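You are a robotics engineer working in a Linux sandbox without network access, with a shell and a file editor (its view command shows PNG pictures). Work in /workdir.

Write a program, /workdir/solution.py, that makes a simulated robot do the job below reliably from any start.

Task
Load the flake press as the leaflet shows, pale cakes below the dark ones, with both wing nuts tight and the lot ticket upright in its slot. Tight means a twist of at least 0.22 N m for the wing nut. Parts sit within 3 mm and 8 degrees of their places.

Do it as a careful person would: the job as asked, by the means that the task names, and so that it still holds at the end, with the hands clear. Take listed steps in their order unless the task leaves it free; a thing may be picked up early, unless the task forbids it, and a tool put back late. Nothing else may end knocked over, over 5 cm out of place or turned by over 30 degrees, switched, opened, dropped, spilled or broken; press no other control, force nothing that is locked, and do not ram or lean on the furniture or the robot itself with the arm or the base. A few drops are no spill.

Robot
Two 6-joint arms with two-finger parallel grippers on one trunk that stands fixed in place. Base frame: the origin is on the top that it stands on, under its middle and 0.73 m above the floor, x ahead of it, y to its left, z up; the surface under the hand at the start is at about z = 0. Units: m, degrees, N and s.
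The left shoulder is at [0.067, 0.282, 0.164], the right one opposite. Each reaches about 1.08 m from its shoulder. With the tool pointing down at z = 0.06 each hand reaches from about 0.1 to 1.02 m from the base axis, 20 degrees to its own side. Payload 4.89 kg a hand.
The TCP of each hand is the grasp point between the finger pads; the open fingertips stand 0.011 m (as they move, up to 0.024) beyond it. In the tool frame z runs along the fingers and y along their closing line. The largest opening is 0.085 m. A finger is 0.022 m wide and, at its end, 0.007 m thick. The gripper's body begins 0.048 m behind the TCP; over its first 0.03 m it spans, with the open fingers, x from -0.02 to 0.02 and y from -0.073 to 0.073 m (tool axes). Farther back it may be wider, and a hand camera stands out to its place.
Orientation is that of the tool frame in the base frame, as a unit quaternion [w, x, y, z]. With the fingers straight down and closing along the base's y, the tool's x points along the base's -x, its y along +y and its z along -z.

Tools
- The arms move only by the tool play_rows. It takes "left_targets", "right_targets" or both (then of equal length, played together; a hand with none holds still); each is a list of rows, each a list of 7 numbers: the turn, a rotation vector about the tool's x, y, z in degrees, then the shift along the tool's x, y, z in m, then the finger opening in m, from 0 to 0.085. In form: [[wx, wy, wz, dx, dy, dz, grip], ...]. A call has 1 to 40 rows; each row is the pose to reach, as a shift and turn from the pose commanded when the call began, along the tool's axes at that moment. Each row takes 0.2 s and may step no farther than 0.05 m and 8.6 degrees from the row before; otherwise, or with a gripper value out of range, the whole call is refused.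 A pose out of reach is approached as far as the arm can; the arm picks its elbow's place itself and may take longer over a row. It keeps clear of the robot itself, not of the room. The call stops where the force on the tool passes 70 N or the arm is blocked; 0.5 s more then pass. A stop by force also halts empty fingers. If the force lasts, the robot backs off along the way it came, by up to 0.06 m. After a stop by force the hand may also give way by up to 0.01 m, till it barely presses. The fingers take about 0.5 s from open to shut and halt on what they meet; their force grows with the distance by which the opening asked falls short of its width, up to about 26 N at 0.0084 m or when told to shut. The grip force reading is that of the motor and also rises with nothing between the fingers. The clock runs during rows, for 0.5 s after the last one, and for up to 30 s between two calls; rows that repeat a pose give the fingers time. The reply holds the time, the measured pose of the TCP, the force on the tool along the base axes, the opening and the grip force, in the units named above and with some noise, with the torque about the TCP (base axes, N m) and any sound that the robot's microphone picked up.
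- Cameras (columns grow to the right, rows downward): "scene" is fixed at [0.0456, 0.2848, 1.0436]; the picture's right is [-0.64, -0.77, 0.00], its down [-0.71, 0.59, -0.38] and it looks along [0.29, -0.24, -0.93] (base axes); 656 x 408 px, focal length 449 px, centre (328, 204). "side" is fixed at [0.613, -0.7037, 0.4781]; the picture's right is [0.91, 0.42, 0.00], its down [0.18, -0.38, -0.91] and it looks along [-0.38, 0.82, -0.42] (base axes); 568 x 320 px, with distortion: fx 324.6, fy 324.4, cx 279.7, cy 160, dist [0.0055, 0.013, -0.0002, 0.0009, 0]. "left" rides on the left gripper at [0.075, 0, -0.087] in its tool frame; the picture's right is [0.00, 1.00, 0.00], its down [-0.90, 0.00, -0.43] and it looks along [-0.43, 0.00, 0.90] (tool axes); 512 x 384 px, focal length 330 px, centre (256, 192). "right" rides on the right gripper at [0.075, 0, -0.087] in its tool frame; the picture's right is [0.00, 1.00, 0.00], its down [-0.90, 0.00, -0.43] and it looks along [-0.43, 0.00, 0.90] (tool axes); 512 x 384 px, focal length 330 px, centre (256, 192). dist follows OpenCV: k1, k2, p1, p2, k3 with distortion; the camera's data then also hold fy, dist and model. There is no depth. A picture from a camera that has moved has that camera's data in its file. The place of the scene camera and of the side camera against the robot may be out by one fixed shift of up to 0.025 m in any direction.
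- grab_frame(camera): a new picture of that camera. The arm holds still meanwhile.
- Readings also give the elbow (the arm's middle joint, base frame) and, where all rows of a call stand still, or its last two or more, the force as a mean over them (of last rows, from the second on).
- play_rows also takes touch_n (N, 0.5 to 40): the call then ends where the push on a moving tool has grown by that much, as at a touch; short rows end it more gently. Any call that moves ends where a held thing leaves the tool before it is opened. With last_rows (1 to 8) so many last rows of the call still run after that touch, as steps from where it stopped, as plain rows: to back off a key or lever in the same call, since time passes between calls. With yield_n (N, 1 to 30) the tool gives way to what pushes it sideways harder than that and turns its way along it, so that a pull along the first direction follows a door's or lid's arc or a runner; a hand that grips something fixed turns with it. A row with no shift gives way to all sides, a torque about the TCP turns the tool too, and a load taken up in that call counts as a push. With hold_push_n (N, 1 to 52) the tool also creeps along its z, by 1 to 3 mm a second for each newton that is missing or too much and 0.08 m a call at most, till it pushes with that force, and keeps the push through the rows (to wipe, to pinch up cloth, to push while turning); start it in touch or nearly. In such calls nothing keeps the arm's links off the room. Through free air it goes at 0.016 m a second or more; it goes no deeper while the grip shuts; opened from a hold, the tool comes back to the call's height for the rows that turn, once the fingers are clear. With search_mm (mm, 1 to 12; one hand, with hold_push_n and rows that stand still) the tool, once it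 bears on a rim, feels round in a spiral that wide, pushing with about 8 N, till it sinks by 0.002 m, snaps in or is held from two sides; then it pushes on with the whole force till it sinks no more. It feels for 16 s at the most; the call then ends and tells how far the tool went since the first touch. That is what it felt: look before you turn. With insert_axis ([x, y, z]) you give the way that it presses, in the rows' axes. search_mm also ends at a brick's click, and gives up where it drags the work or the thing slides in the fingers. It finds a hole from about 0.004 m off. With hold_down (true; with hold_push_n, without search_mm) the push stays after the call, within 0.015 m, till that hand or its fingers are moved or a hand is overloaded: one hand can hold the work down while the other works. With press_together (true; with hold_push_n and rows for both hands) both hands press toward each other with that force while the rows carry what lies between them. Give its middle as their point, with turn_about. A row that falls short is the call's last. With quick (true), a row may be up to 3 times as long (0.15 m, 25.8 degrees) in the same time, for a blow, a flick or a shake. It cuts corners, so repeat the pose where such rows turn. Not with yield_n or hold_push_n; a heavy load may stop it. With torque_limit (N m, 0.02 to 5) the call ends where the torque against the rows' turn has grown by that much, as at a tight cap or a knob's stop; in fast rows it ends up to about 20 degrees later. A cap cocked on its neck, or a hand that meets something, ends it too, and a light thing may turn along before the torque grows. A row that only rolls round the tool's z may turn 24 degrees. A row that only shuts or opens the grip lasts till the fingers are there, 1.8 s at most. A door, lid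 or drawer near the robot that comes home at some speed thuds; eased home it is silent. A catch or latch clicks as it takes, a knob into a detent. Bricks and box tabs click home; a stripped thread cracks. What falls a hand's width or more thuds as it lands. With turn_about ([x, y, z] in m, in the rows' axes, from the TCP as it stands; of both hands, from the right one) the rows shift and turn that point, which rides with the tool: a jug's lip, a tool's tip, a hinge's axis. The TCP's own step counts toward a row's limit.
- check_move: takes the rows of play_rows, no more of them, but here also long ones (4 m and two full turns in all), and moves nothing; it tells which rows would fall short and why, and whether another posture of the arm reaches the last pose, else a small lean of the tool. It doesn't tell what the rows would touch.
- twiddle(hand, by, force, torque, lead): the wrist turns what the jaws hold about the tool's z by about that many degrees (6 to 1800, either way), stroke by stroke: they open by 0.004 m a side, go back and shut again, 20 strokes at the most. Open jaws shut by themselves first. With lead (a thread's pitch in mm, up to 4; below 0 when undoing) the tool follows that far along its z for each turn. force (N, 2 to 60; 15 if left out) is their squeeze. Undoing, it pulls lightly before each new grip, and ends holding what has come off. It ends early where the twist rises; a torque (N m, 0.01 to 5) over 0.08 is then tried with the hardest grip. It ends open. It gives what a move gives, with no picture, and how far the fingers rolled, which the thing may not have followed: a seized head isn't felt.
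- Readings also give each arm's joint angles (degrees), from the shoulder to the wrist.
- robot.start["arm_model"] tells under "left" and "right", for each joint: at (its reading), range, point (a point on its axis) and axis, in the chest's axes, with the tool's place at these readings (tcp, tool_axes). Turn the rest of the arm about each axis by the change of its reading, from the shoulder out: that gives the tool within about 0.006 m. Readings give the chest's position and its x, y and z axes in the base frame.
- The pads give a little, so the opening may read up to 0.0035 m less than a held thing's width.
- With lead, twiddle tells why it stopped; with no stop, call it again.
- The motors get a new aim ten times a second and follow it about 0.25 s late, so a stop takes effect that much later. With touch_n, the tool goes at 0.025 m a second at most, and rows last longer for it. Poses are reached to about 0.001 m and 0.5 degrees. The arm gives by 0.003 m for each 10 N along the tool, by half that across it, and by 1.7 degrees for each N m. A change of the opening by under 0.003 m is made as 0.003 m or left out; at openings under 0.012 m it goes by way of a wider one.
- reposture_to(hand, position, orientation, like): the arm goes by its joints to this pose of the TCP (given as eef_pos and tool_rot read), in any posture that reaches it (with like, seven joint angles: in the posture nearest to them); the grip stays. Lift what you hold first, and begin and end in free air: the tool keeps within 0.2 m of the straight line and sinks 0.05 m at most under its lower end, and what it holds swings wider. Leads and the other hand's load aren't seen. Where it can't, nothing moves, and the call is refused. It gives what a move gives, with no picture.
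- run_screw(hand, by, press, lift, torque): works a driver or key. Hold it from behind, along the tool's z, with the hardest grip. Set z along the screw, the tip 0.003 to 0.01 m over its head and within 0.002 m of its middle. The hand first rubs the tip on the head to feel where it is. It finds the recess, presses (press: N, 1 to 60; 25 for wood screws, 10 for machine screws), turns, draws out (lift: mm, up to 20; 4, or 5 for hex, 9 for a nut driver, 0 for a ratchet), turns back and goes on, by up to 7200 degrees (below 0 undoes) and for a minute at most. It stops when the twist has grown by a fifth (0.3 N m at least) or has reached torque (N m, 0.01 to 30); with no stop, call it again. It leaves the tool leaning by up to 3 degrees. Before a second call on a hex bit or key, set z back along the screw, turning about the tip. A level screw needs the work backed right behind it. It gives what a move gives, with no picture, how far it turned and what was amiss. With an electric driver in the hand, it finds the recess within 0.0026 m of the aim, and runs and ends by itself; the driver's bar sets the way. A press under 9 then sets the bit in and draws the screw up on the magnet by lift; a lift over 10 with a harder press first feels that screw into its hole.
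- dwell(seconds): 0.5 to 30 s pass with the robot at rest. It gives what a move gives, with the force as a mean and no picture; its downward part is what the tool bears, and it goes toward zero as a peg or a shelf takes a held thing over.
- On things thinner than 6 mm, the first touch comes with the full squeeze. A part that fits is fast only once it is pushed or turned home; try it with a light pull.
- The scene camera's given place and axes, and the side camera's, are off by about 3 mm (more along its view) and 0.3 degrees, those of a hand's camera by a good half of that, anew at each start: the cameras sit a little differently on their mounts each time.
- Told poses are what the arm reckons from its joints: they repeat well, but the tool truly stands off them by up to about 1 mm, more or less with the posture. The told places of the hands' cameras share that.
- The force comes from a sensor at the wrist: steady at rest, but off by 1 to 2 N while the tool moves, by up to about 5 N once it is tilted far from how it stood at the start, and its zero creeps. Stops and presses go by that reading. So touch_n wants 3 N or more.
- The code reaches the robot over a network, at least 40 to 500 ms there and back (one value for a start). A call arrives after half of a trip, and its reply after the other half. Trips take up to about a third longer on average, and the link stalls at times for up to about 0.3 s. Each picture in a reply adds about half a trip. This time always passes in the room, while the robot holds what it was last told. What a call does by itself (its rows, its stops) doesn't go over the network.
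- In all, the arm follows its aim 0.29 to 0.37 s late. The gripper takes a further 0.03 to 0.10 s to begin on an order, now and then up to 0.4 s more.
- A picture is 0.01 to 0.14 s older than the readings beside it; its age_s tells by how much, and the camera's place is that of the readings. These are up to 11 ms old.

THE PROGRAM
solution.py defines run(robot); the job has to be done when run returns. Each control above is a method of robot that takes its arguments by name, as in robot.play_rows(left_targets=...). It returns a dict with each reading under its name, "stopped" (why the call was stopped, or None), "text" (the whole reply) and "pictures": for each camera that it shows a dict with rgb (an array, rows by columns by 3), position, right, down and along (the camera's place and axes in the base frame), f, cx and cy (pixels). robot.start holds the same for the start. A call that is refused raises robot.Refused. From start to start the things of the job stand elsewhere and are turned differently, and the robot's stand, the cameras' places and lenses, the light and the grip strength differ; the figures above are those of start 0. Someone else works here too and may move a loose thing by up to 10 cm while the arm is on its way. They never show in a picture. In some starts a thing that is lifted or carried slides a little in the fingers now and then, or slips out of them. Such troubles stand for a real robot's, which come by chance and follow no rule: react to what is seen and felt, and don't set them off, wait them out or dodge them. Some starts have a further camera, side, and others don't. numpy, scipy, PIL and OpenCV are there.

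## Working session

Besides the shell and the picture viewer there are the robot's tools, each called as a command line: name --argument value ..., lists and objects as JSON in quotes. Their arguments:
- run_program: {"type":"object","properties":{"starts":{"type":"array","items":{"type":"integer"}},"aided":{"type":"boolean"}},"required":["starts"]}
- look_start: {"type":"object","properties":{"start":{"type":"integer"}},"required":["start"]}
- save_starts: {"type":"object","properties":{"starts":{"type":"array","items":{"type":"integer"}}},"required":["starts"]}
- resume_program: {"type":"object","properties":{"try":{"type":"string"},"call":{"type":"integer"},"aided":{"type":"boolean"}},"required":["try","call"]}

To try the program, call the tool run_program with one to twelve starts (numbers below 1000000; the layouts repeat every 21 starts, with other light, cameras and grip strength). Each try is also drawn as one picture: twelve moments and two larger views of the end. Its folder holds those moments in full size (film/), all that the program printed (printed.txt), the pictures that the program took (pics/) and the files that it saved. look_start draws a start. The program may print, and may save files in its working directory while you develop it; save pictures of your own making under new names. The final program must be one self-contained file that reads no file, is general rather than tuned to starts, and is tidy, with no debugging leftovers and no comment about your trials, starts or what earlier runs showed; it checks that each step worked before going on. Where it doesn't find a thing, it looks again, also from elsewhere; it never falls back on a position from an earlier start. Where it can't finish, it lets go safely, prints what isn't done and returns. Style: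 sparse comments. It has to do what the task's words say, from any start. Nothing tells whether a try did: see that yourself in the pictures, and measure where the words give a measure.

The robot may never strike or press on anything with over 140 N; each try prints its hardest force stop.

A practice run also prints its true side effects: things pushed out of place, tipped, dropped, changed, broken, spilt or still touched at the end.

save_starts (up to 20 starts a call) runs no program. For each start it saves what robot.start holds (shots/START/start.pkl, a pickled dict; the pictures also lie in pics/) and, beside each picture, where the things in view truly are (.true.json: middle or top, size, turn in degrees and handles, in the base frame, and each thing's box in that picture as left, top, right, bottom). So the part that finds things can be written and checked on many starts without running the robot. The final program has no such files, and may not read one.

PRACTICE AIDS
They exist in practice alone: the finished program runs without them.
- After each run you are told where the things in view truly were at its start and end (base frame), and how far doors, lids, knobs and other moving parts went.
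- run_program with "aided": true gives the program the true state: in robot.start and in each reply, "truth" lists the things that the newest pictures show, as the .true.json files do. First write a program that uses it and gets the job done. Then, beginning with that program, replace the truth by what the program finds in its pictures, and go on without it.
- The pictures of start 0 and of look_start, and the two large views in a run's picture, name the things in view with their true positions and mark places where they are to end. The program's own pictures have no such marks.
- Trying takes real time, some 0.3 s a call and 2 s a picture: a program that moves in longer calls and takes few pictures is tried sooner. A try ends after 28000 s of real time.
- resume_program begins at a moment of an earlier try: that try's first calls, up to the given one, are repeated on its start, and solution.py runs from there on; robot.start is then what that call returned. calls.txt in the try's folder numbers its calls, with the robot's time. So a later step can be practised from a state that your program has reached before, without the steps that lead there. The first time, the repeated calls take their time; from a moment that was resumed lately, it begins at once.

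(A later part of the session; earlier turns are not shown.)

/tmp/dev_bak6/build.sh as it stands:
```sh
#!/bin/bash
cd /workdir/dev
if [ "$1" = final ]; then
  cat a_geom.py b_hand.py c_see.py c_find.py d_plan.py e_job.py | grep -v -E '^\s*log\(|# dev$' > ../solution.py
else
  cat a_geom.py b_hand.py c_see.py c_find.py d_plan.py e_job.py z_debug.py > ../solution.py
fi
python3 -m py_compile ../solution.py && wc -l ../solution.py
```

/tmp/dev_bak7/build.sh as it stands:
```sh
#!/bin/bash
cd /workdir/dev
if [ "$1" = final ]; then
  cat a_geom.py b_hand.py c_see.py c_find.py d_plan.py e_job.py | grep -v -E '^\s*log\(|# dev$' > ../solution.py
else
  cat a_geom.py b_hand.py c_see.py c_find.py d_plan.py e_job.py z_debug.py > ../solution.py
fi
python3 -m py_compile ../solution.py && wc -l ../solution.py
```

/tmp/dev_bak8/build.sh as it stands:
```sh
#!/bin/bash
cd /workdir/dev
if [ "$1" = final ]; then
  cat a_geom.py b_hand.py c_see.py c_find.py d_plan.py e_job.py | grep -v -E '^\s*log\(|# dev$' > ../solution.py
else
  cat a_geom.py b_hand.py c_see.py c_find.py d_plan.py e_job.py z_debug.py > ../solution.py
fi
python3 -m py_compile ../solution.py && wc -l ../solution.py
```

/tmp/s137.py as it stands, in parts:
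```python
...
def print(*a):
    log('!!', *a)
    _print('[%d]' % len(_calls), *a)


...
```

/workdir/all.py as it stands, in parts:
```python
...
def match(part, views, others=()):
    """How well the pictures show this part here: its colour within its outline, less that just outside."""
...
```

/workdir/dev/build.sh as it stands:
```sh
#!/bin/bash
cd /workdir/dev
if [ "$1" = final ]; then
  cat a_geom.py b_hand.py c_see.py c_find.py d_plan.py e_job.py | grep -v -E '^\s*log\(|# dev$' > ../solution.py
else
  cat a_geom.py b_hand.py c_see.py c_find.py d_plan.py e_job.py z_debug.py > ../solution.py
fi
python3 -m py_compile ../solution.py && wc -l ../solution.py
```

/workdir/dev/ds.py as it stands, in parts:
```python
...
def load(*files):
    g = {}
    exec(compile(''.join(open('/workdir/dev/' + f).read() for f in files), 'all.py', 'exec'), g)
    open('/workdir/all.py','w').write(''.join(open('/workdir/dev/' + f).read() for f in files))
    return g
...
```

```bash
cd /workdir; grep -n -E "tighten|run down" runs/055_start500000/printed.txt runs/055_start500000/*.txt 2>/dev/null | sort -u | cut -c1-600 | head -20; ls runs/055_start500000; cp /tmp/final_v2.py solution.py; cd dev; ./build.sh final; cmp ../solution.py /tmp/final_v2.py && echo restored
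```

```text
runs/055_start500000/log.txt:149:[533]   run down 1980 <[190.8, -36.8, 150.5] yaw -160.2 tilt 179.7> [0.0, -0.2, 0.1]
runs/055_start500000/log.txt:163:[610]   run down 1980 <[359.8, 23.6, 149.5] yaw -175.1 tilt 179.5> [0.0, 0.1, 0.1]
runs/055_start500000/log.txt:164:[613] == tightening None
runs/055_start500000/log.txt:166:[646]   tighten -1 202 (0.04 0.05 0.06 0.04 0.04 0.05 0.02 0.06 0.06 0.04 0.05 0.06 0.05 0.03 0.04 0.05 0.03 0.05 0.05 0.04 0.03 0.02 0.02 0.03 0.04) 0.0179
runs/055_start500000/log.txt:168:[710]   tighten 1 364 (0.04 0.05 0.04 0.05 0.05 0.02 0.04 0.06 0.02 0.05 0.03 0.04 0.04 0.04 0.02 0.04 0.02 0.02 0.04 0.06 0.03 0.06 0.04 0.04 0.07 0.05 0.07 0.08 0.07 0.12 0.13 0.09 0.11 0.1 0.1 0.16 0.18 0.21 0.22 0.27 0.27 0.14 0.12 0.24 0.27 0.31 0.26 0.33 0.38) 0.0179
runs/055_start500000/log.txt:170:[728]   tighten -1 36 (0.1 0.06 0.1 0.08 0.06 0.1 0.12 0.19 0.38) 0.0179
calls.pkl
calls.txt
film
film.png
log.txt
looks.pkl
pics
printed.txt
solution.py
1656 ../solution.py
restored
```

```bash
cd /workdir; for d in runs/053_*; do echo $d; grep -h -E "  tighten" $d/log.txt | python3 -c "
import sys,re
for l in sys.stdin:
    m=re.match(r'\[(\d+)\]\s+tighten (\S+) (\d+) \((.*)\) (\S+)',l)
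    if m:
        v=m.group(4).split()
        print('  ',m.group(2),m.group(3),' '.join(v[-16:]),'gap',m.group(5))
"; done
```

```text
runs/053_start3167
   1 202 0.04 0.03 0.03 0.03 0.03 0.03 0.02 0.04 0.03 0.05 0.02 0.03 0.05 0.07 0.02 0.1 gap 0.018
   -1 366 0.18 0.24 0.14 0.16 0.25 0.27 0.29 0.09 0.1 0.19 0.25 0.25 0.31 0.35 0.3 0.36 gap 0.018
   1 24 0.06 0.07 0.08 0.1 0.21 0.66 gap 0.0184
runs/053_start4200
   1 202 0.02 0.03 0.05 0.04 0.04 0.03 -0.01 0.04 0.06 0.06 0.04 0.01 0.05 0.06 0.07 0.1 gap 0.0181
   -1 332 0 0.06 0.08 0.12 0.12 0.16 0.13 0.15 0.19 0.21 0.25 0.18 0.22 0.21 0.35 0.4 gap 0.0181
   1 56 0.14 0.08 0.1 0.14 0.11 0.06 0.12 0.11 0.06 0.28 0.68 gap 0.0183
   -1 24 0.1 0.1 0.15 0.35 0.35 0.5 gap 0.0181
runs/053_start4201
   -1 202 0 0.02 0.01 0 0.01 0.01 0.02 0 0.01 0.01 0.01 0 0 -0.01 0.01 -0.01 gap 0.0179
   1 272 0.01 -0.01 0.01 0.02 0.03 0.05 0.01 0.05 0.09 0.14 0.19 0.23 0.24 0.3 0.35 0.38 gap 0.0179
   -1 116 0 -0.01 0.07 0.12 0.21 0.15 0.18 0.24 0.2 0.31 0.26 0.27 0.28 0.3 0.29 0.37 gap 0.0179
   1 16 0.08 0.09 0.13 0.43 gap 0.0179
runs/053_start4205
   -1 202 0.05 0.05 0.04 0.02 0.05 0.05 0.03 0.02 0.03 0.04 0.04 0.03 0.02 0.01 0.03 0 gap 0.018
   1 254 0.05 0.04 0.06 0.04 0.06 0.11 0.14 0.11 0.11 0.09 0.05 0.14 0.18 0.26 0.32 0.36 gap 0.018
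   -1 152 0.11 0.09 0.1 0.1 0.13 0.16 0.17 0.19 0.22 0.22 0.24 0.27 0.24 0.34 0.2 0.4 gap 0.018
   1 16 0.13 0.09 0.16 0.41 gap 0.018
runs/053_start4206
   1 192 0.03 0.01 -0.01 0.02 0.02 0.01 0.01 0.03 0.02 0 0.03 0.02 0.03 0.05 0.1 0.15 gap 0.0181
   -1 314 0.11 0.15 0.16 0.16 0.13 0.14 0.2 0.11 0.13 0.16 0.14 0.14 0.21 0.21 0.32 1 gap 0.0181
   1 64 0.14 0.15 0.23 0.18 0.15 0.19 0.22 0.2 0.15 0.16 0.16 0.08 0.17 0.17 0.24 0.58 gap 0.0181
   -1 12 0.19 0.24 0.44 gap 0.0181
runs/053_start4208
   -1 202 0.03 0.03 0.04 0.03 0.04 0.04 -0.01 0.02 0.03 0 0.01 0.02 0.02 0.03 0.02 0.03 gap 0.0181
   1 324 0.13 0.11 0.14 0.15 0.17 0.21 0.2 0.21 0.23 0.2 0.25 0.35 0.33 0.32 0.32 0.46 gap 0.0181
   -1 64 0.09 0.09 0.15 0.15 0.18 0.17 0.17 0.02 0.07 0.13 0.13 0.09 0.13 0.15 0.21 0.43 gap 0.0181
   1 20 0.1 0.13 0.2 0.35 0.41 gap 0.0181
runs/053_start4209
   -1 202 0.02 0 0.01 -0.01 0.02 -0.01 0.03 0 0.03 0.02 0.02 0 0 -0.02 -0.01 0.02 gap 0.0182
   1 230 0.02 0.01 0.02 0.02 0.03 0.04 0.06 0.03 0.03 0.05 0.1 0.12 0.14 0.28 0.31 0.44 gap 0.0182
   -1 152 0.17 0.15 0.18 0.24 0.24 0.18 0.23 0.25 0.26 0.28 0.27 0.29 0.23 0.27 0.27 0.42 gap 0.0182
   1 16 0.09 0.12 0.12 0.5 gap 0.0182
runs/053_start4213
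   1 202 0.02 0.02 0.02 0 0.03 0 0.01 0.02 0.02 0.03 0.04 0.01 0.04 0.07 0.06 0.1 gap 0.018
   -1 354 0.09 0.12 0.23 0.11 0.13 0.18 0.23 0.17 0.21 0.22 0.28 0.26 0.05 0.13 0.26 0.39 gap 0.018
   1 52 0.07 0.08 0.08 0.08 0.05 0.08 0.1 0.06 0.12 0.76 gap 0.0189
   -1 16 0.07 0.1 0.02 0.43 gap 0.018
runs/053_start4214
   -1 202 0.03 0.04 0.03 0.03 0.03 0.03 0.04 0.02 0 0.01 0 0.01 0.03 0.02 0.01 0 gap 0.018
   1 244 0.03 0.04 0.04 0.04 0.03 0.06 0.06 0.06 0.05 0.05 0.09 0.13 0.21 0.26 0.34 0.38 gap 0.018
   -1 182 0.06 0.08 0.07 0.07 0.08 0.09 0.11 0.11 0.12 0.15 0.19 0.28 0.25 0.3 0.31 0.36 gap 0.018
   1 16 0.08 0.1 0.12 0.41 gap 0.018
runs/053_start4216
   -1 202 0.03 0.01 0.02 -0.02 0.04 0.05 0.03 0.06 0.02 0.04 0.03 0.03 0.04 0.01 0.02 0.04 gap 0.0179
   1 242 0.15 0.12 0.11 0.11 0.09 0.11 0.09 0.09 0.12 0.12 0.15 0.22 0.22 0.26 0.34 0.38 gap 0.0179
   -1 126 0.12 0.11 0.13 0.14 0.11 0.12 0.08 0.12 0.15 0.19 0.13 0.25 0.16 0.17 0.24 0.36 gap 0.0179
   1 16 0.09 0.15 0.17 0.42 gap 0.0179
runs/053_start4217
   1 202 0.01 0.03 0.02 0.02 0.03 0.04 0.03 -0.02 0.02 0.02 0.02 0.04 0 0.06 0.04 0.06 gap 0.018
   -1 376 0.16 0.21 0.11 0.22 0.27 0.07 0.13 0.22 0.25 0.28 0.31 0.29 0.33 0.33 0.35 0.37 gap 0.018
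   1 24 0.05 0.04 0.07 0.1 0.2 0.49 gap 0.0184
runs/053_start4218
   -1 202 0.02 -0.01 0.01 0.01 0.02 0 0.02 0.03 0.04 0.01 0.03 0.02 0 0.04 0.03 0 gap 0.0179
   1 268 0.04 0.05 0.06 0.06 0.06 0.11 0.07 0.09 0.08 0.08 0.07 0.15 0.2 0.19 0.3 0.36 gap 0.0179
   -1 138 0.08 0.04 0.04 0.1 0.1 0.11 0.18 0.18 0.17 0.18 0.22 0.28 0.28 0.27 0.27 0.39 gap 0.0179
   1 16 0.09 0.12 0.12 0.5 gap 0.0179
```

```bash
cd /workdir; sed -n 1584,1602p runs/055_start500000/solution.py; sed -n 708,732p runs/055_start500000/calls.txt; python3 - <<'E'
import pickle
c=pickle.load(open('runs/055_start500000/calls.pkl','rb'))
print(type(c),len(c))
for i in range(714,730):
    s=str(c[i])
    print(i,s[:420].replace('\n',' '))
E
grep -n "def roll\b" -A12 solution.py; grep -n "def take_new_hold" -A12 solution.py
```

```text
        hand.set_grip(0)
        if hand.gap < 0.014:
            raise Setback('the fingers missed the wing nut')
        peak = travel = 0
        twists = []  # dev
        while peak < target and travel < most:
            if hand.roll_left < 12:
                hand.take_new_hold(190)
            step = 4 if travel < 32 or peak > SNUG else 10
            hand.roll(step, step / 360 * PITCH, pace=5)
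            peak, travel = max(peak, hand.torque[2] - zero), travel + step
            twists.append(round(hand.torque[2] - zero, 2))  # dev
        log('  tighten', end, travel, twists, hand.gap)
        hand.set_grip(0.05)
        self.nut_holds[end] = inv(self.press.T) @ hand.aim
        hand.move(shift(z=0.04) @ hand.aim)
        return peak >= target, travel

    def tighten_both(self):
708 1329.0 s play_rows
709 1330.5 s play_rows
710 1332.0 s play_rows
711 1333.6 s play_rows
712 1335.1 s play_rows
713 1336.4 s play_rows
714 1336.7 s check_move
715 1341.7 s play_rows
716 1341.9 s grab_frame
717 1345.3 s play_rows
718 1346.6 s play_rows
719 1348.1 s play_rows
720 1349.7 s play_rows
721 1351.2 s play_rows
722 1352.7 s play_rows
723 1354.3 s play_rows
724 1355.8 s play_rows
725 1357.3 s play_rows
726 1358.9 s play_rows
727 1360.4 s play_rows
728 1361.9 s play_rows
729 1363.5 s play_rows
730 1365.0 s play_rows
731 1365.3 s check_move
732 1370.4 s play_rows
<class 'list'> 779
714 ('play_rows', {'right_targets': [[0.007537790283136684, 0.02515575308576768, -7.905777121182924, -0.00853006391013851, -0.005086465871221413, 0.00013713620526475956, 0.05], [0.011599044097130681, 0.05135323354342069, -15.811553410663763, -0.017060127820276993, -0.010172931742442881, 0.0002742724105295191, 0.05], [0.012095036729901835, 0.07835681223703285, -23.71732802610325, -0.02559019173041549, -0.01525939761366429
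715 ('grab_frame', {'camera': 'right'}, {'stopped': None, 'text': 'taken', 'taken': '', 'pictures': None})
716 ('play_rows', {'right_targets': [[-0.002496312015667115, 0.00399433765903554, 0.00443921071366972, 2.6141303049453946e-06, -2.2684857244520407e-05, 0.003985674561020142, 0.05], [-0.004992315137962502, 0.007988868364849668, 0.008878421412239879, 5.2282606099463e-06, -4.536971448900612e-05, 0.007971349122040339, 0.05], [-0.0074880093595944995, 0.011983592105508112, 0.013317632080722211, 7.842390914836184e-06, -6.805457
717 ('play_rows', {'right_targets': [[-1.2433121015873015e-17, -1.051266923455947e-17, 6.272203537711865e-16, 0.0, 1.3877787807814457e-17, 2.7755575615628914e-17, 0.05], [-1.2433121015873015e-17, -1.051266923455947e-17, 6.272203537711865e-16, 0.0, 1.3877787807814457e-17, 2.7755575615628914e-17, 0.05]]}, {'stopped': None, 'text': "t: 1346.6\nleft_eef_pos: [0.4501, 0.4501, 0.3593]\nleft_tool_rot: [-0.001, 0.0, 1.0, 0.001]\
718 ('play_rows', {'right_targets': [[1.1134551580060537e-18, -5.852738769811453e-18, 1.0131910956385015e-16, 0.0, 0.0, 0.0, 0.0], [1.1134551580060537e-18, -5.852738769811453e-18, 1.0131910956385015e-16, 0.0, 0.0, 0.0, 0.0]]}, {'stopped': None, 'text': "t: 1348.1\nleft_eef_pos: [0.4501, 0.4502, 0.3593]\nleft_tool_rot: [-0.001, 0.0, 1.0, 0.001]\nleft_ft_force: [-0.5, -0.3, 0.0]\nleft_mean force: [-0.43, -0.27, 0.03]\nleft
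719 ('play_rows', {'right_targets': [[-6.717254429584848e-18, -9.244130856070578e-19, 4.000000000000002, 5.551115123125783e-17, 1.3877787807814457e-17, 1.3888888888868856e-05, 0.0], [-6.717254429584848e-18, -9.244130856070578e-19, 4.000000000000002, 5.551115123125783e-17, 1.3877787807814457e-17, 1.3888888888868856e-05, 0.0], [-6.717254429584848e-18, -9.244130856070578e-19, 4.000000000000002, 5.551115123125783e-17, 1.3877
720 ('play_rows', {'right_targets': [[1.0755796521443677e-17, 7.80339262321073e-18, 3.9999999999999987, 0.0, -6.938893903907228e-18, 1.3888888888896611e-05, 0.0], [1.0755796521443677e-17, 7.80339262321073e-18, 3.9999999999999987, 0.0, -6.938893903907228e-18, 1.3888888888896611e-05, 0.0], [1.0755796521443677e-17, 7.80339262321073e-18, 3.9999999999999987, 0.0, -6.938893903907228e-18, 1.3888888888896611e-05, 0.0]]}, {'stopp
721 ('play_rows', {'right_targets': [[-1.7100204790592836e-17, 2.741793991529319e-18, 3.999999999999999, -5.551115123125783e-17, -5.204170427930421e-18, 1.3888888888868856e-05, 0.0], [-1.7100204790592836e-17, 2.741793991529319e-18, 3.999999999999999, -5.551115123125783e-17, -5.204170427930421e-18, 1.3888888888868856e-05, 0.0], [-1.7100204790592836e-17, 2.741793991529319e-18, 3.999999999999999, -5.551115123125783e-17, -5.
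722 ('play_rows', {'right_targets': [[-3.473766218425169e-18, 4.991274557714113e-18, 4.0, 0.0, -3.469446951953614e-18, 1.3888888888896611e-05, 0.0], [-3.473766218425169e-18, 4.991274557714113e-18, 4.0, 0.0, -3.469446951953614e-18, 1.3888888888896611e-05, 0.0], [-3.473766218425169e-18, 4.991274557714113e-18, 4.0, 0.0, -3.469446951953614e-18, 1.3888888888896611e-05, 0.0]]}, {'stopped': None, 'text': "t: 1354.3\nleft_eef_po
723 ('play_rows', {'right_targets': [[-7.213911054652421e-18, -2.287678605605166e-18, 3.999999999999999, 0.0, 0.0, 1.3888888888868856e-05, 0.0], [-7.213911054652421e-18, -2.287678605605166e-18, 3.999999999999999, 0.0, 0.0, 1.3888888888868856e-05, 0.0], [-7.213911054652421e-18, -2.287678605605166e-18, 3.999999999999999, 0.0, 0.0, 1.3888888888868856e-05, 0.0]]}, {'stopped': None, 'text': "t: 1355.8\nleft_eef_pos: [0.4501, 
724 ('play_rows', {'right_targets': [[-2.5446749791807228e-17, 2.111457060174459e-18, 4.000000000000001, 0.0, -1.3877787807814457e-17, 1.3888888888896611e-05, 0.0], [-2.5446749791807228e-17, 2.111457060174459e-18, 4.000000000000001, 0.0, -1.3877787807814457e-17, 1.3888888888896611e-05, 0.0], [-2.5446749791807228e-17, 2.111457060174459e-18, 4.000000000000001, 0.0, -1.3877787807814457e-17, 1.3888888888896611e-05, 0.0]]}, {
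725 ('play_rows', {'right_targets': [[1.4838215429866783e-17, 1.0613976662989401e-17, 4.0, 0.0, -2.7755575615628914e-17, 1.3888888888868856e-05, 0.0], [1.4838215429866783e-17, 1.0613976662989401e-17, 4.0, 0.0, -2.7755575615628914e-17, 1.3888888888868856e-05, 0.0], [1.4838215429866783e-17, 1.0613976662989401e-17, 4.0, 0.0, -2.7755575615628914e-17, 1.3888888888868856e-05, 0.0]]}, {'stopped': None, 'text': "t: 1358.9\nleft_
726 ('play_rows', {'right_targets': [[-1.829328595096396e-17, 1.1191954823018294e-18, 4.0, -5.551115123125783e-17, 2.7755575615628914e-17, 1.3888888888896611e-05, 0.0], [-1.829328595096396e-17, 1.1191954823018294e-18, 4.0, -5.551115123125783e-17, 2.7755575615628914e-17, 1.3888888888896611e-05, 0.0], [-1.829328595096396e-17, 1.1191954823018294e-18, 4.0, -5.551115123125783e-17, 2.7755575615628914e-17, 1.3888888888896611e-0
727 ('play_rows', {'right_targets': [[-1.7730905679007504e-18, 4.165465548984065e-18, 4.0, 0.0, 2.7755575615628914e-17, 1.3888888888868856e-05, 0.0], [-1.7730905679007504e-18, 4.165465548984065e-18, 4.0, 0.0, 2.7755575615628914e-17, 1.3888888888868856e-05, 0.0], [-1.7730905679007504e-18, 4.165465548984065e-18, 4.0, 0.0, 2.7755575615628914e-17, 1.3888888888868856e-05, 0.0]]}, {'stopped': None, 'text': "t: 1361.9\nleft_eef
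728 ('play_rows', {'right_targets': [[9.232203158818903e-18, 2.858192356470713e-18, 2.7854093035989927e-15, 5.551115123125783e-17, 0.0, 0.0, 0.05], [9.232203158818903e-18, 2.858192356470713e-18, 2.7854093035989927e-15, 5.551115123125783e-17, 0.0, 0.0, 0.05]]}, {'stopped': None, 'text': "t: 1363.5\nleft_eef_pos: [0.4501, 0.4502, 0.3593]\nleft_tool_rot: [-0.001, 0.0, 1.0, 0.001]\nleft_ft_force: [-0.3, -0.1, 0.0]\nleft_mean
729 ('play_rows', {'right_targets': [[-2.3778697841953765e-13, 7.76075197012938e-14, 7.558084753703791e-15, 1.87277950635667e-05, 5.247458749935152e-05, -0.019999922392033354, 0.05], [-2.3778697841953765e-13, 7.76075197012938e-14, 7.558084753703791e-15, 3.74555901271334e-05, 0.00010494917499864753, -0.03999984478406676, 0.05], [-1.167619330716069e-17, 1.5318492664312946e-18, -2.84205275474301e-15, 3.74555901271334e-05, 0
373:    def roll(self, degrees, depth=0, pace=20, **options):
374-        count = int(np.ceil(abs(degrees) / pace))
375-        poses = [self.aim @ turn(Z, degrees * t) @ shift(z=depth * t) for t in np.linspace(0, 1, count + 1)[1:]]
376-        self.read(self.robot.play_rows(**self.rows(poses + poses[-1:] * 2), **options))
377-        self.aim = self.T if self.reply['stopped'] else poses[-1]
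378-        return not self.reply['stopped']
379-
380-    @property
381-    def roll_left(self):
382-        return self.posture(self.aim)[1] + 168
383-
384-    def take_new_hold(self, back):
385-        """Open wider than a nut's wings, roll back if the wrist has room for it, and shut again."""
384:    def take_new_hold(self, back):
385-        """Open wider than a nut's wings, roll back if the wrist has room for it, and shut again."""
386-        self.set_grip(0.05)
387-        if self.roll_left + back < 336:
388-            self.roll(-back)
389-        self.set_grip(0)
390-
391-    def route(self, goal, obstacles, then=()):
392-        """Waypoints to the goal that keep clear of the bench and that the robot can follow."""
393-        def raised(T, outward):
394-            p = T[:3, 3] + outward * unit((T[:3, 3] - self.shoulder) * (1, 1, 0))
395-            return pose((p[0], p[1], max(p[2], 0.19)), T[:3, :3])
396-
```

```bash
cd /workdir; cat > solution.py <<'E'
import numpy as np
def nuts(robot):
    r = robot.grab_frame(camera='right')
    t = r.get('truth') or []
    return [x for x in t if 'nut' in str(x.get('name', x))]
def show(robot, r, a):
    n = nuts(robot)
    print(a, 'Tz', r['right_wrist_torque'][2], 'gap', r['right_finger_gap'], [(x.get('middle'), x.get('turn', x.get('turned'))) for x in n])
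def run(robot):
    print(nuts(robot))
    a = 0
    show(robot, robot.play_rows(right_targets=[[0,0,0,0,0,0,0]]*3), a)
    for step in [3]*5 + [-4]*26 + [4]*26:
        r = robot.play_rows(right_targets=[[0,0,step,0,0,step/360*0.00125,0]]*3)
        a += step
        show(robot, r, a)
E
```

```text
(no output)
```

resume_program --try "055_start500000" --call 728 --aided true

```text
start 500000: the program ran to its end; ended at 1473 s after 117 calls; force stops 0; side effects: wj nut0 is still touched; picture: runs/056_start500000/film.png
truly, at the start (base frame, m): press bed middle [0.273, -0.006, 0.065], turned -160.0 degrees; pale leaf cake middle [0.202, 0.296, 0.019], turned -34.0 degrees; dark leaf cake middle [0.315, 0.3, 0.019], turned -95.0 degrees; parting plate middle [0.319, -0.183, 0.023], turned -93.0 degrees; follower block middle [0.397, 0.3, 0.025], turned -90.0 degrees; die spring middle [0.427, 0.127, 0.024], turned -127.0 degrees; pale leaf cake middle [0.203, 0.135, 0.019], turned -67.0 degrees; dark leaf cake middle [0.285, 0.21, 0.019], turned 88.0 degrees; parting plate middle [0.314, -0.268, 0.023], turned -93.0 degrees; follower block middle [0.393, 0.187, 0.025], turned -67.0 degrees; die spring middle [0.333, 0.153, 0.024], turned -31.0 degrees; yoke bar middle [0.403, -0.253, 0.017], turned -93.0 degrees; lot ticket middle [0.314, -0.333, 0.036], turned 177.0 degrees; wing nut middle [0.24, -0.184, 0.022], turned 87.0 degrees; wing nut middle [0.229, -0.26, 0.022], turned 73.0 degrees; flake press leaflet middle [0.584, -0.028, 0.133], turned -87.0 degrees
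truly, at the end (base frame, m): press bed middle [0.274, -0.004, 0.065], turned -159.0 degrees; pale leaf cake middle [0.241, -0.017, 0.026], turned 21.0 degrees; dark leaf cake middle [0.308, 0.009, 0.047], turned -69.0 degrees; parting plate middle [0.241, -0.017, 0.036], turned -69.0 degrees; follower block middle [0.308, 0.009, 0.069], turned -69.0 degrees; die spring middle [0.191, -0.036, 0.107], turned -156.0 degrees; pale leaf cake middle [0.307, 0.009, 0.026], turned -159.0 degrees; dark leaf cake middle [0.241, -0.017, 0.047], turned 111.0 degrees; parting plate middle [0.308, 0.009, 0.036], turned -159.0 degrees; follower block middle [0.24, -0.017, 0.069], turned -69.0 degrees; die spring middle [0.357, 0.027, 0.108], turned -52.0 degrees; yoke bar middle [0.274, -0.004, 0.089], turned -159.0 degrees; lot ticket middle [0.314, -0.333, 0.036], turned 177.0 degrees; wing nut middle [0.357, 0.028, 0.131], turned 151.0 degrees; wing nut middle [0.191, -0.036, 0.131], turned 84.0 degrees; flake press leaflet middle [0.584, -0.028, 0.133], turned -87.0 degrees
 None)]
-5 Tz -0.08 gap 0.0179 [(None, None), (None, None)]
-9 Tz -0.08 gap 0.0179 [(None, None), (None, None)]
-13 Tz -0.1 gap 0.0179 [(None, None), (None, None)]
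-17 Tz -0.06 gap 0.0179 [(None, None), (None, None)]
-21 Tz -0.02 gap 0.0179 [(None, None), (None, None)]
-25 Tz -0.05 gap 0.0179 [(None, None), (None, None)]
-29 Tz -0.03 gap 0.0179 [(None, None), (None, None)]
-33 Tz -0.05 gap 0.0179 [(None, None), (None, None)]
-37 Tz 0.0 gap 0.0179 [(None, None), (None, None)]
-41 Tz -0.05 gap 0.0179 [(None, None), (None, None)]
-45 Tz -0.04 gap 0.0179 [(None, None), (None, None)]
-49 Tz -0.1 gap 0.0179 [(None, None), (None, None)]
-53 Tz -0.36 gap 0.0179 [(None, None), (None, None)]
-57 Tz -0.29 gap 0.0179 [(None, None), (None, None)]
-61 Tz -0.33 gap 0.0179 [(None, None), (None, None)]
-65 Tz -0.19 gap 0.0179 [(None, None), (None, None)]
-69 Tz -0.15 gap 0.0179 [(None, None), (None, None)]
-73 Tz -0.11 gap 0.0179 [(None, None), (None, None)]
-77 Tz -0.15 gap 0.0179 [(None, None), (None, None)]
-81 Tz -0.09 gap 0.0179 [(None, None), (None, None)]
-85 Tz -0.08 gap 0.0179 [(None, None), (None, None)]
-89 Tz 0.0 gap 0.0179 [(None, None), (None, None)]
-85 Tz 0.13 gap 0.0179 [(None, None), (None, None)]
-81 Tz 0.15 gap 0.0179 [(None, None), (None, None)]
-77 Tz 0.19 gap 0.0179 [(None, None), (None, None)]
-73 Tz 0.17 gap 0.0179 [(None, None), (None, None)]
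-69 Tz 0.16 gap 0.0179 [(None, None), (None, None)]
-65 Tz 0.18 gap 0.0179 [(None, None), (None, None)]
-61 Tz 0.17 gap 0.0179 [(None, None), (None, None)]
-57 Tz 0.14 gap 0.0179 [(None, None), (None, None)]
-53 Tz 0.11 gap 0.0179 [(None, None), (None, None)]
-49 Tz 0.13 gap 0.0179 [(None, None), (None, None)]
-45 Tz 0.14 gap 0.0179 [(None, None), (None, None)]
-41 Tz 0.09 gap 0.0179 [(None, None), (None, None)]
-37 Tz 0.16 gap 0.0179 [(None, None), (None, None)]
-33 Tz 0.27 gap 0.0179 [(None, None), (None, None)]
-29 Tz 0.45 gap 0.0185 [(None, None), (None, None)]
-25 Tz 0.56 gap 0.0187 [(None, None), (None, None)]
-21 Tz 0.5 gap 0.0195 [(None, None), (None, None)]
-17 Tz 0.57 gap 0.0195 [(None, None), (None, None)]
-13 Tz 0.58 gap 0.0195 [(None, None), (None, None)]
-9 Tz 0.6 gap 0.0195 [(None, None), (None, None)]
-5 Tz 0.74 gap 0.0195 [(None, None), (None, None)]
-1 Tz 0.7 gap 0.0195 [(None, None), (None, None)]
3 Tz 0.71 gap 0.0195 [(None, None), (None, None)]
7 Tz 0.76 gap 0.0195 [(None, None), (None, None)]
11 Tz 0.9 gap 0.02 [(None, None), (None, None)]
15 Tz 0.8 gap 0.02 [(None, None), (None, None)]
```

```bash
cd /workdir; cp solution.py /tmp/probe1.py; cp /tmp/final_v2.py solution.py; head -c 2500 runs/056_start500000/printed.txt
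```

```text
[{'name': 'wing nut', 'centre': [0.358, 0.023, 0.132], 'size': [0.04, 0.018, 0.021], 'yaw': -171.0, 'tilt': 0, 'foot_top_z': [0.121, 0.142]}, {'name': 'wing nut', 'centre': [0.19, -0.037, 0.131], 'size': [0.04, 0.018, 0.021], 'yaw': 82.0, 'tilt': 0, 'foot_top_z': [0.12, 0.141]}]
0 Tz 0.25 gap 0.0179 [(None, None), (None, None)]
3 Tz 0.56 gap 0.0179 [(None, None), (None, None)]
6 Tz 0.49 gap 0.0179 [(None, None), (None, None)]
9 Tz 0.57 gap 0.0179 [(None, None), (None, None)]
12 Tz 0.51 gap 0.0179 [(None, None), (None, None)]
15 Tz 0.49 gap 0.0179 [(None, None), (None, None)]
11 Tz 0.05 gap 0.0179 [(None, None), (None, None)]
7 Tz -0.04 gap 0.0179 [(None, None), (None, None)]
3 Tz -0.08 gap 0.0179 [(None, None), (None, None)]
-1 Tz -0.08 gap 0.0179 [(None, None), (None, None)]
-5 Tz -0.08 gap 0.0179 [(None, None), (None, None)]
-9 Tz -0.08 gap 0.0179 [(None, None), (None, None)]
-13 Tz -0.1 gap 0.0179 [(None, None), (None, None)]
-17 Tz -0.06 gap 0.0179 [(None, None), (None, None)]
-21 Tz -0.02 gap 0.0179 [(None, None), (None, None)]
-25 Tz -0.05 gap 0.0179 [(None, None), (None, None)]
-29 Tz -0.03 gap 0.0179 [(None, None), (None, None)]
-33 Tz -0.05 gap 0.0179 [(None, None), (None, None)]
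-37 Tz 0.0 gap 0.0179 [(None, None), (None, None)]
-41 Tz -0.05 gap 0.0179 [(None, None), (None, None)]
-45 Tz -0.04 gap 0.0179 [(None, None), (None, None)]
-49 Tz -0.1 gap 0.0179 [(None, None), (None, None)]
-53 Tz -0.36 gap 0.0179 [(None, None), (None, None)]
-57 Tz -0.29 gap 0.0179 [(None, None), (None, None)]
-61 Tz -0.33 gap 0.0179 [(None, None), (None, None)]
-65 Tz -0.19 gap 0.0179 [(None, None), (None, None)]
-69 Tz -0.15 gap 0.0179 [(None, None), (None, None)]
-73 Tz -0.11 gap 0.0179 [(None, None), (None, None)]
-77 Tz -0.15 gap 0.0179 [(None, None), (None, None)]
-81 Tz -0.09 gap 0.0179 [(None, None), (None, None)]
-85 Tz -0.08 gap 0.0179 [(None, None), (None, None)]
-89 Tz 0.0 gap 0.0179 [(None, None), (None, None)]
-85 Tz 0.13 gap 0.0179 [(None, None), (None, None)]
-81 Tz 0.15 gap 0.0179 [(None, None), (None, None)]
-77 Tz 0.19 gap 0.0179 [(None, None), (None, None)]
-73 Tz 0.17 gap 0.0179 [(None, None), (None, None)]
-69 Tz 0.16 gap 0.0179 [(None, None), (None, None)]
-65 Tz 0.18 gap 0.0179 [(None, None), (None, None)]
-61 Tz 0.17 gap 0.0179 [(None, None), (None, None)]
-57 Tz 0.14 gap 0.0179 [(None, None), (None, None)]
-53 Tz 0.11 gap 0.0179 [(None, None), (None, None)]
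-49 Tz 0.13 gap 0.0179 [(None, None), (None, None)]
-45 Tz 0.14 gap 0.0179 [(None, None
```

```bash
cd /workdir; cmp solution.py /tmp/final_v2.py && echo final in place
```

```text
final in place
```

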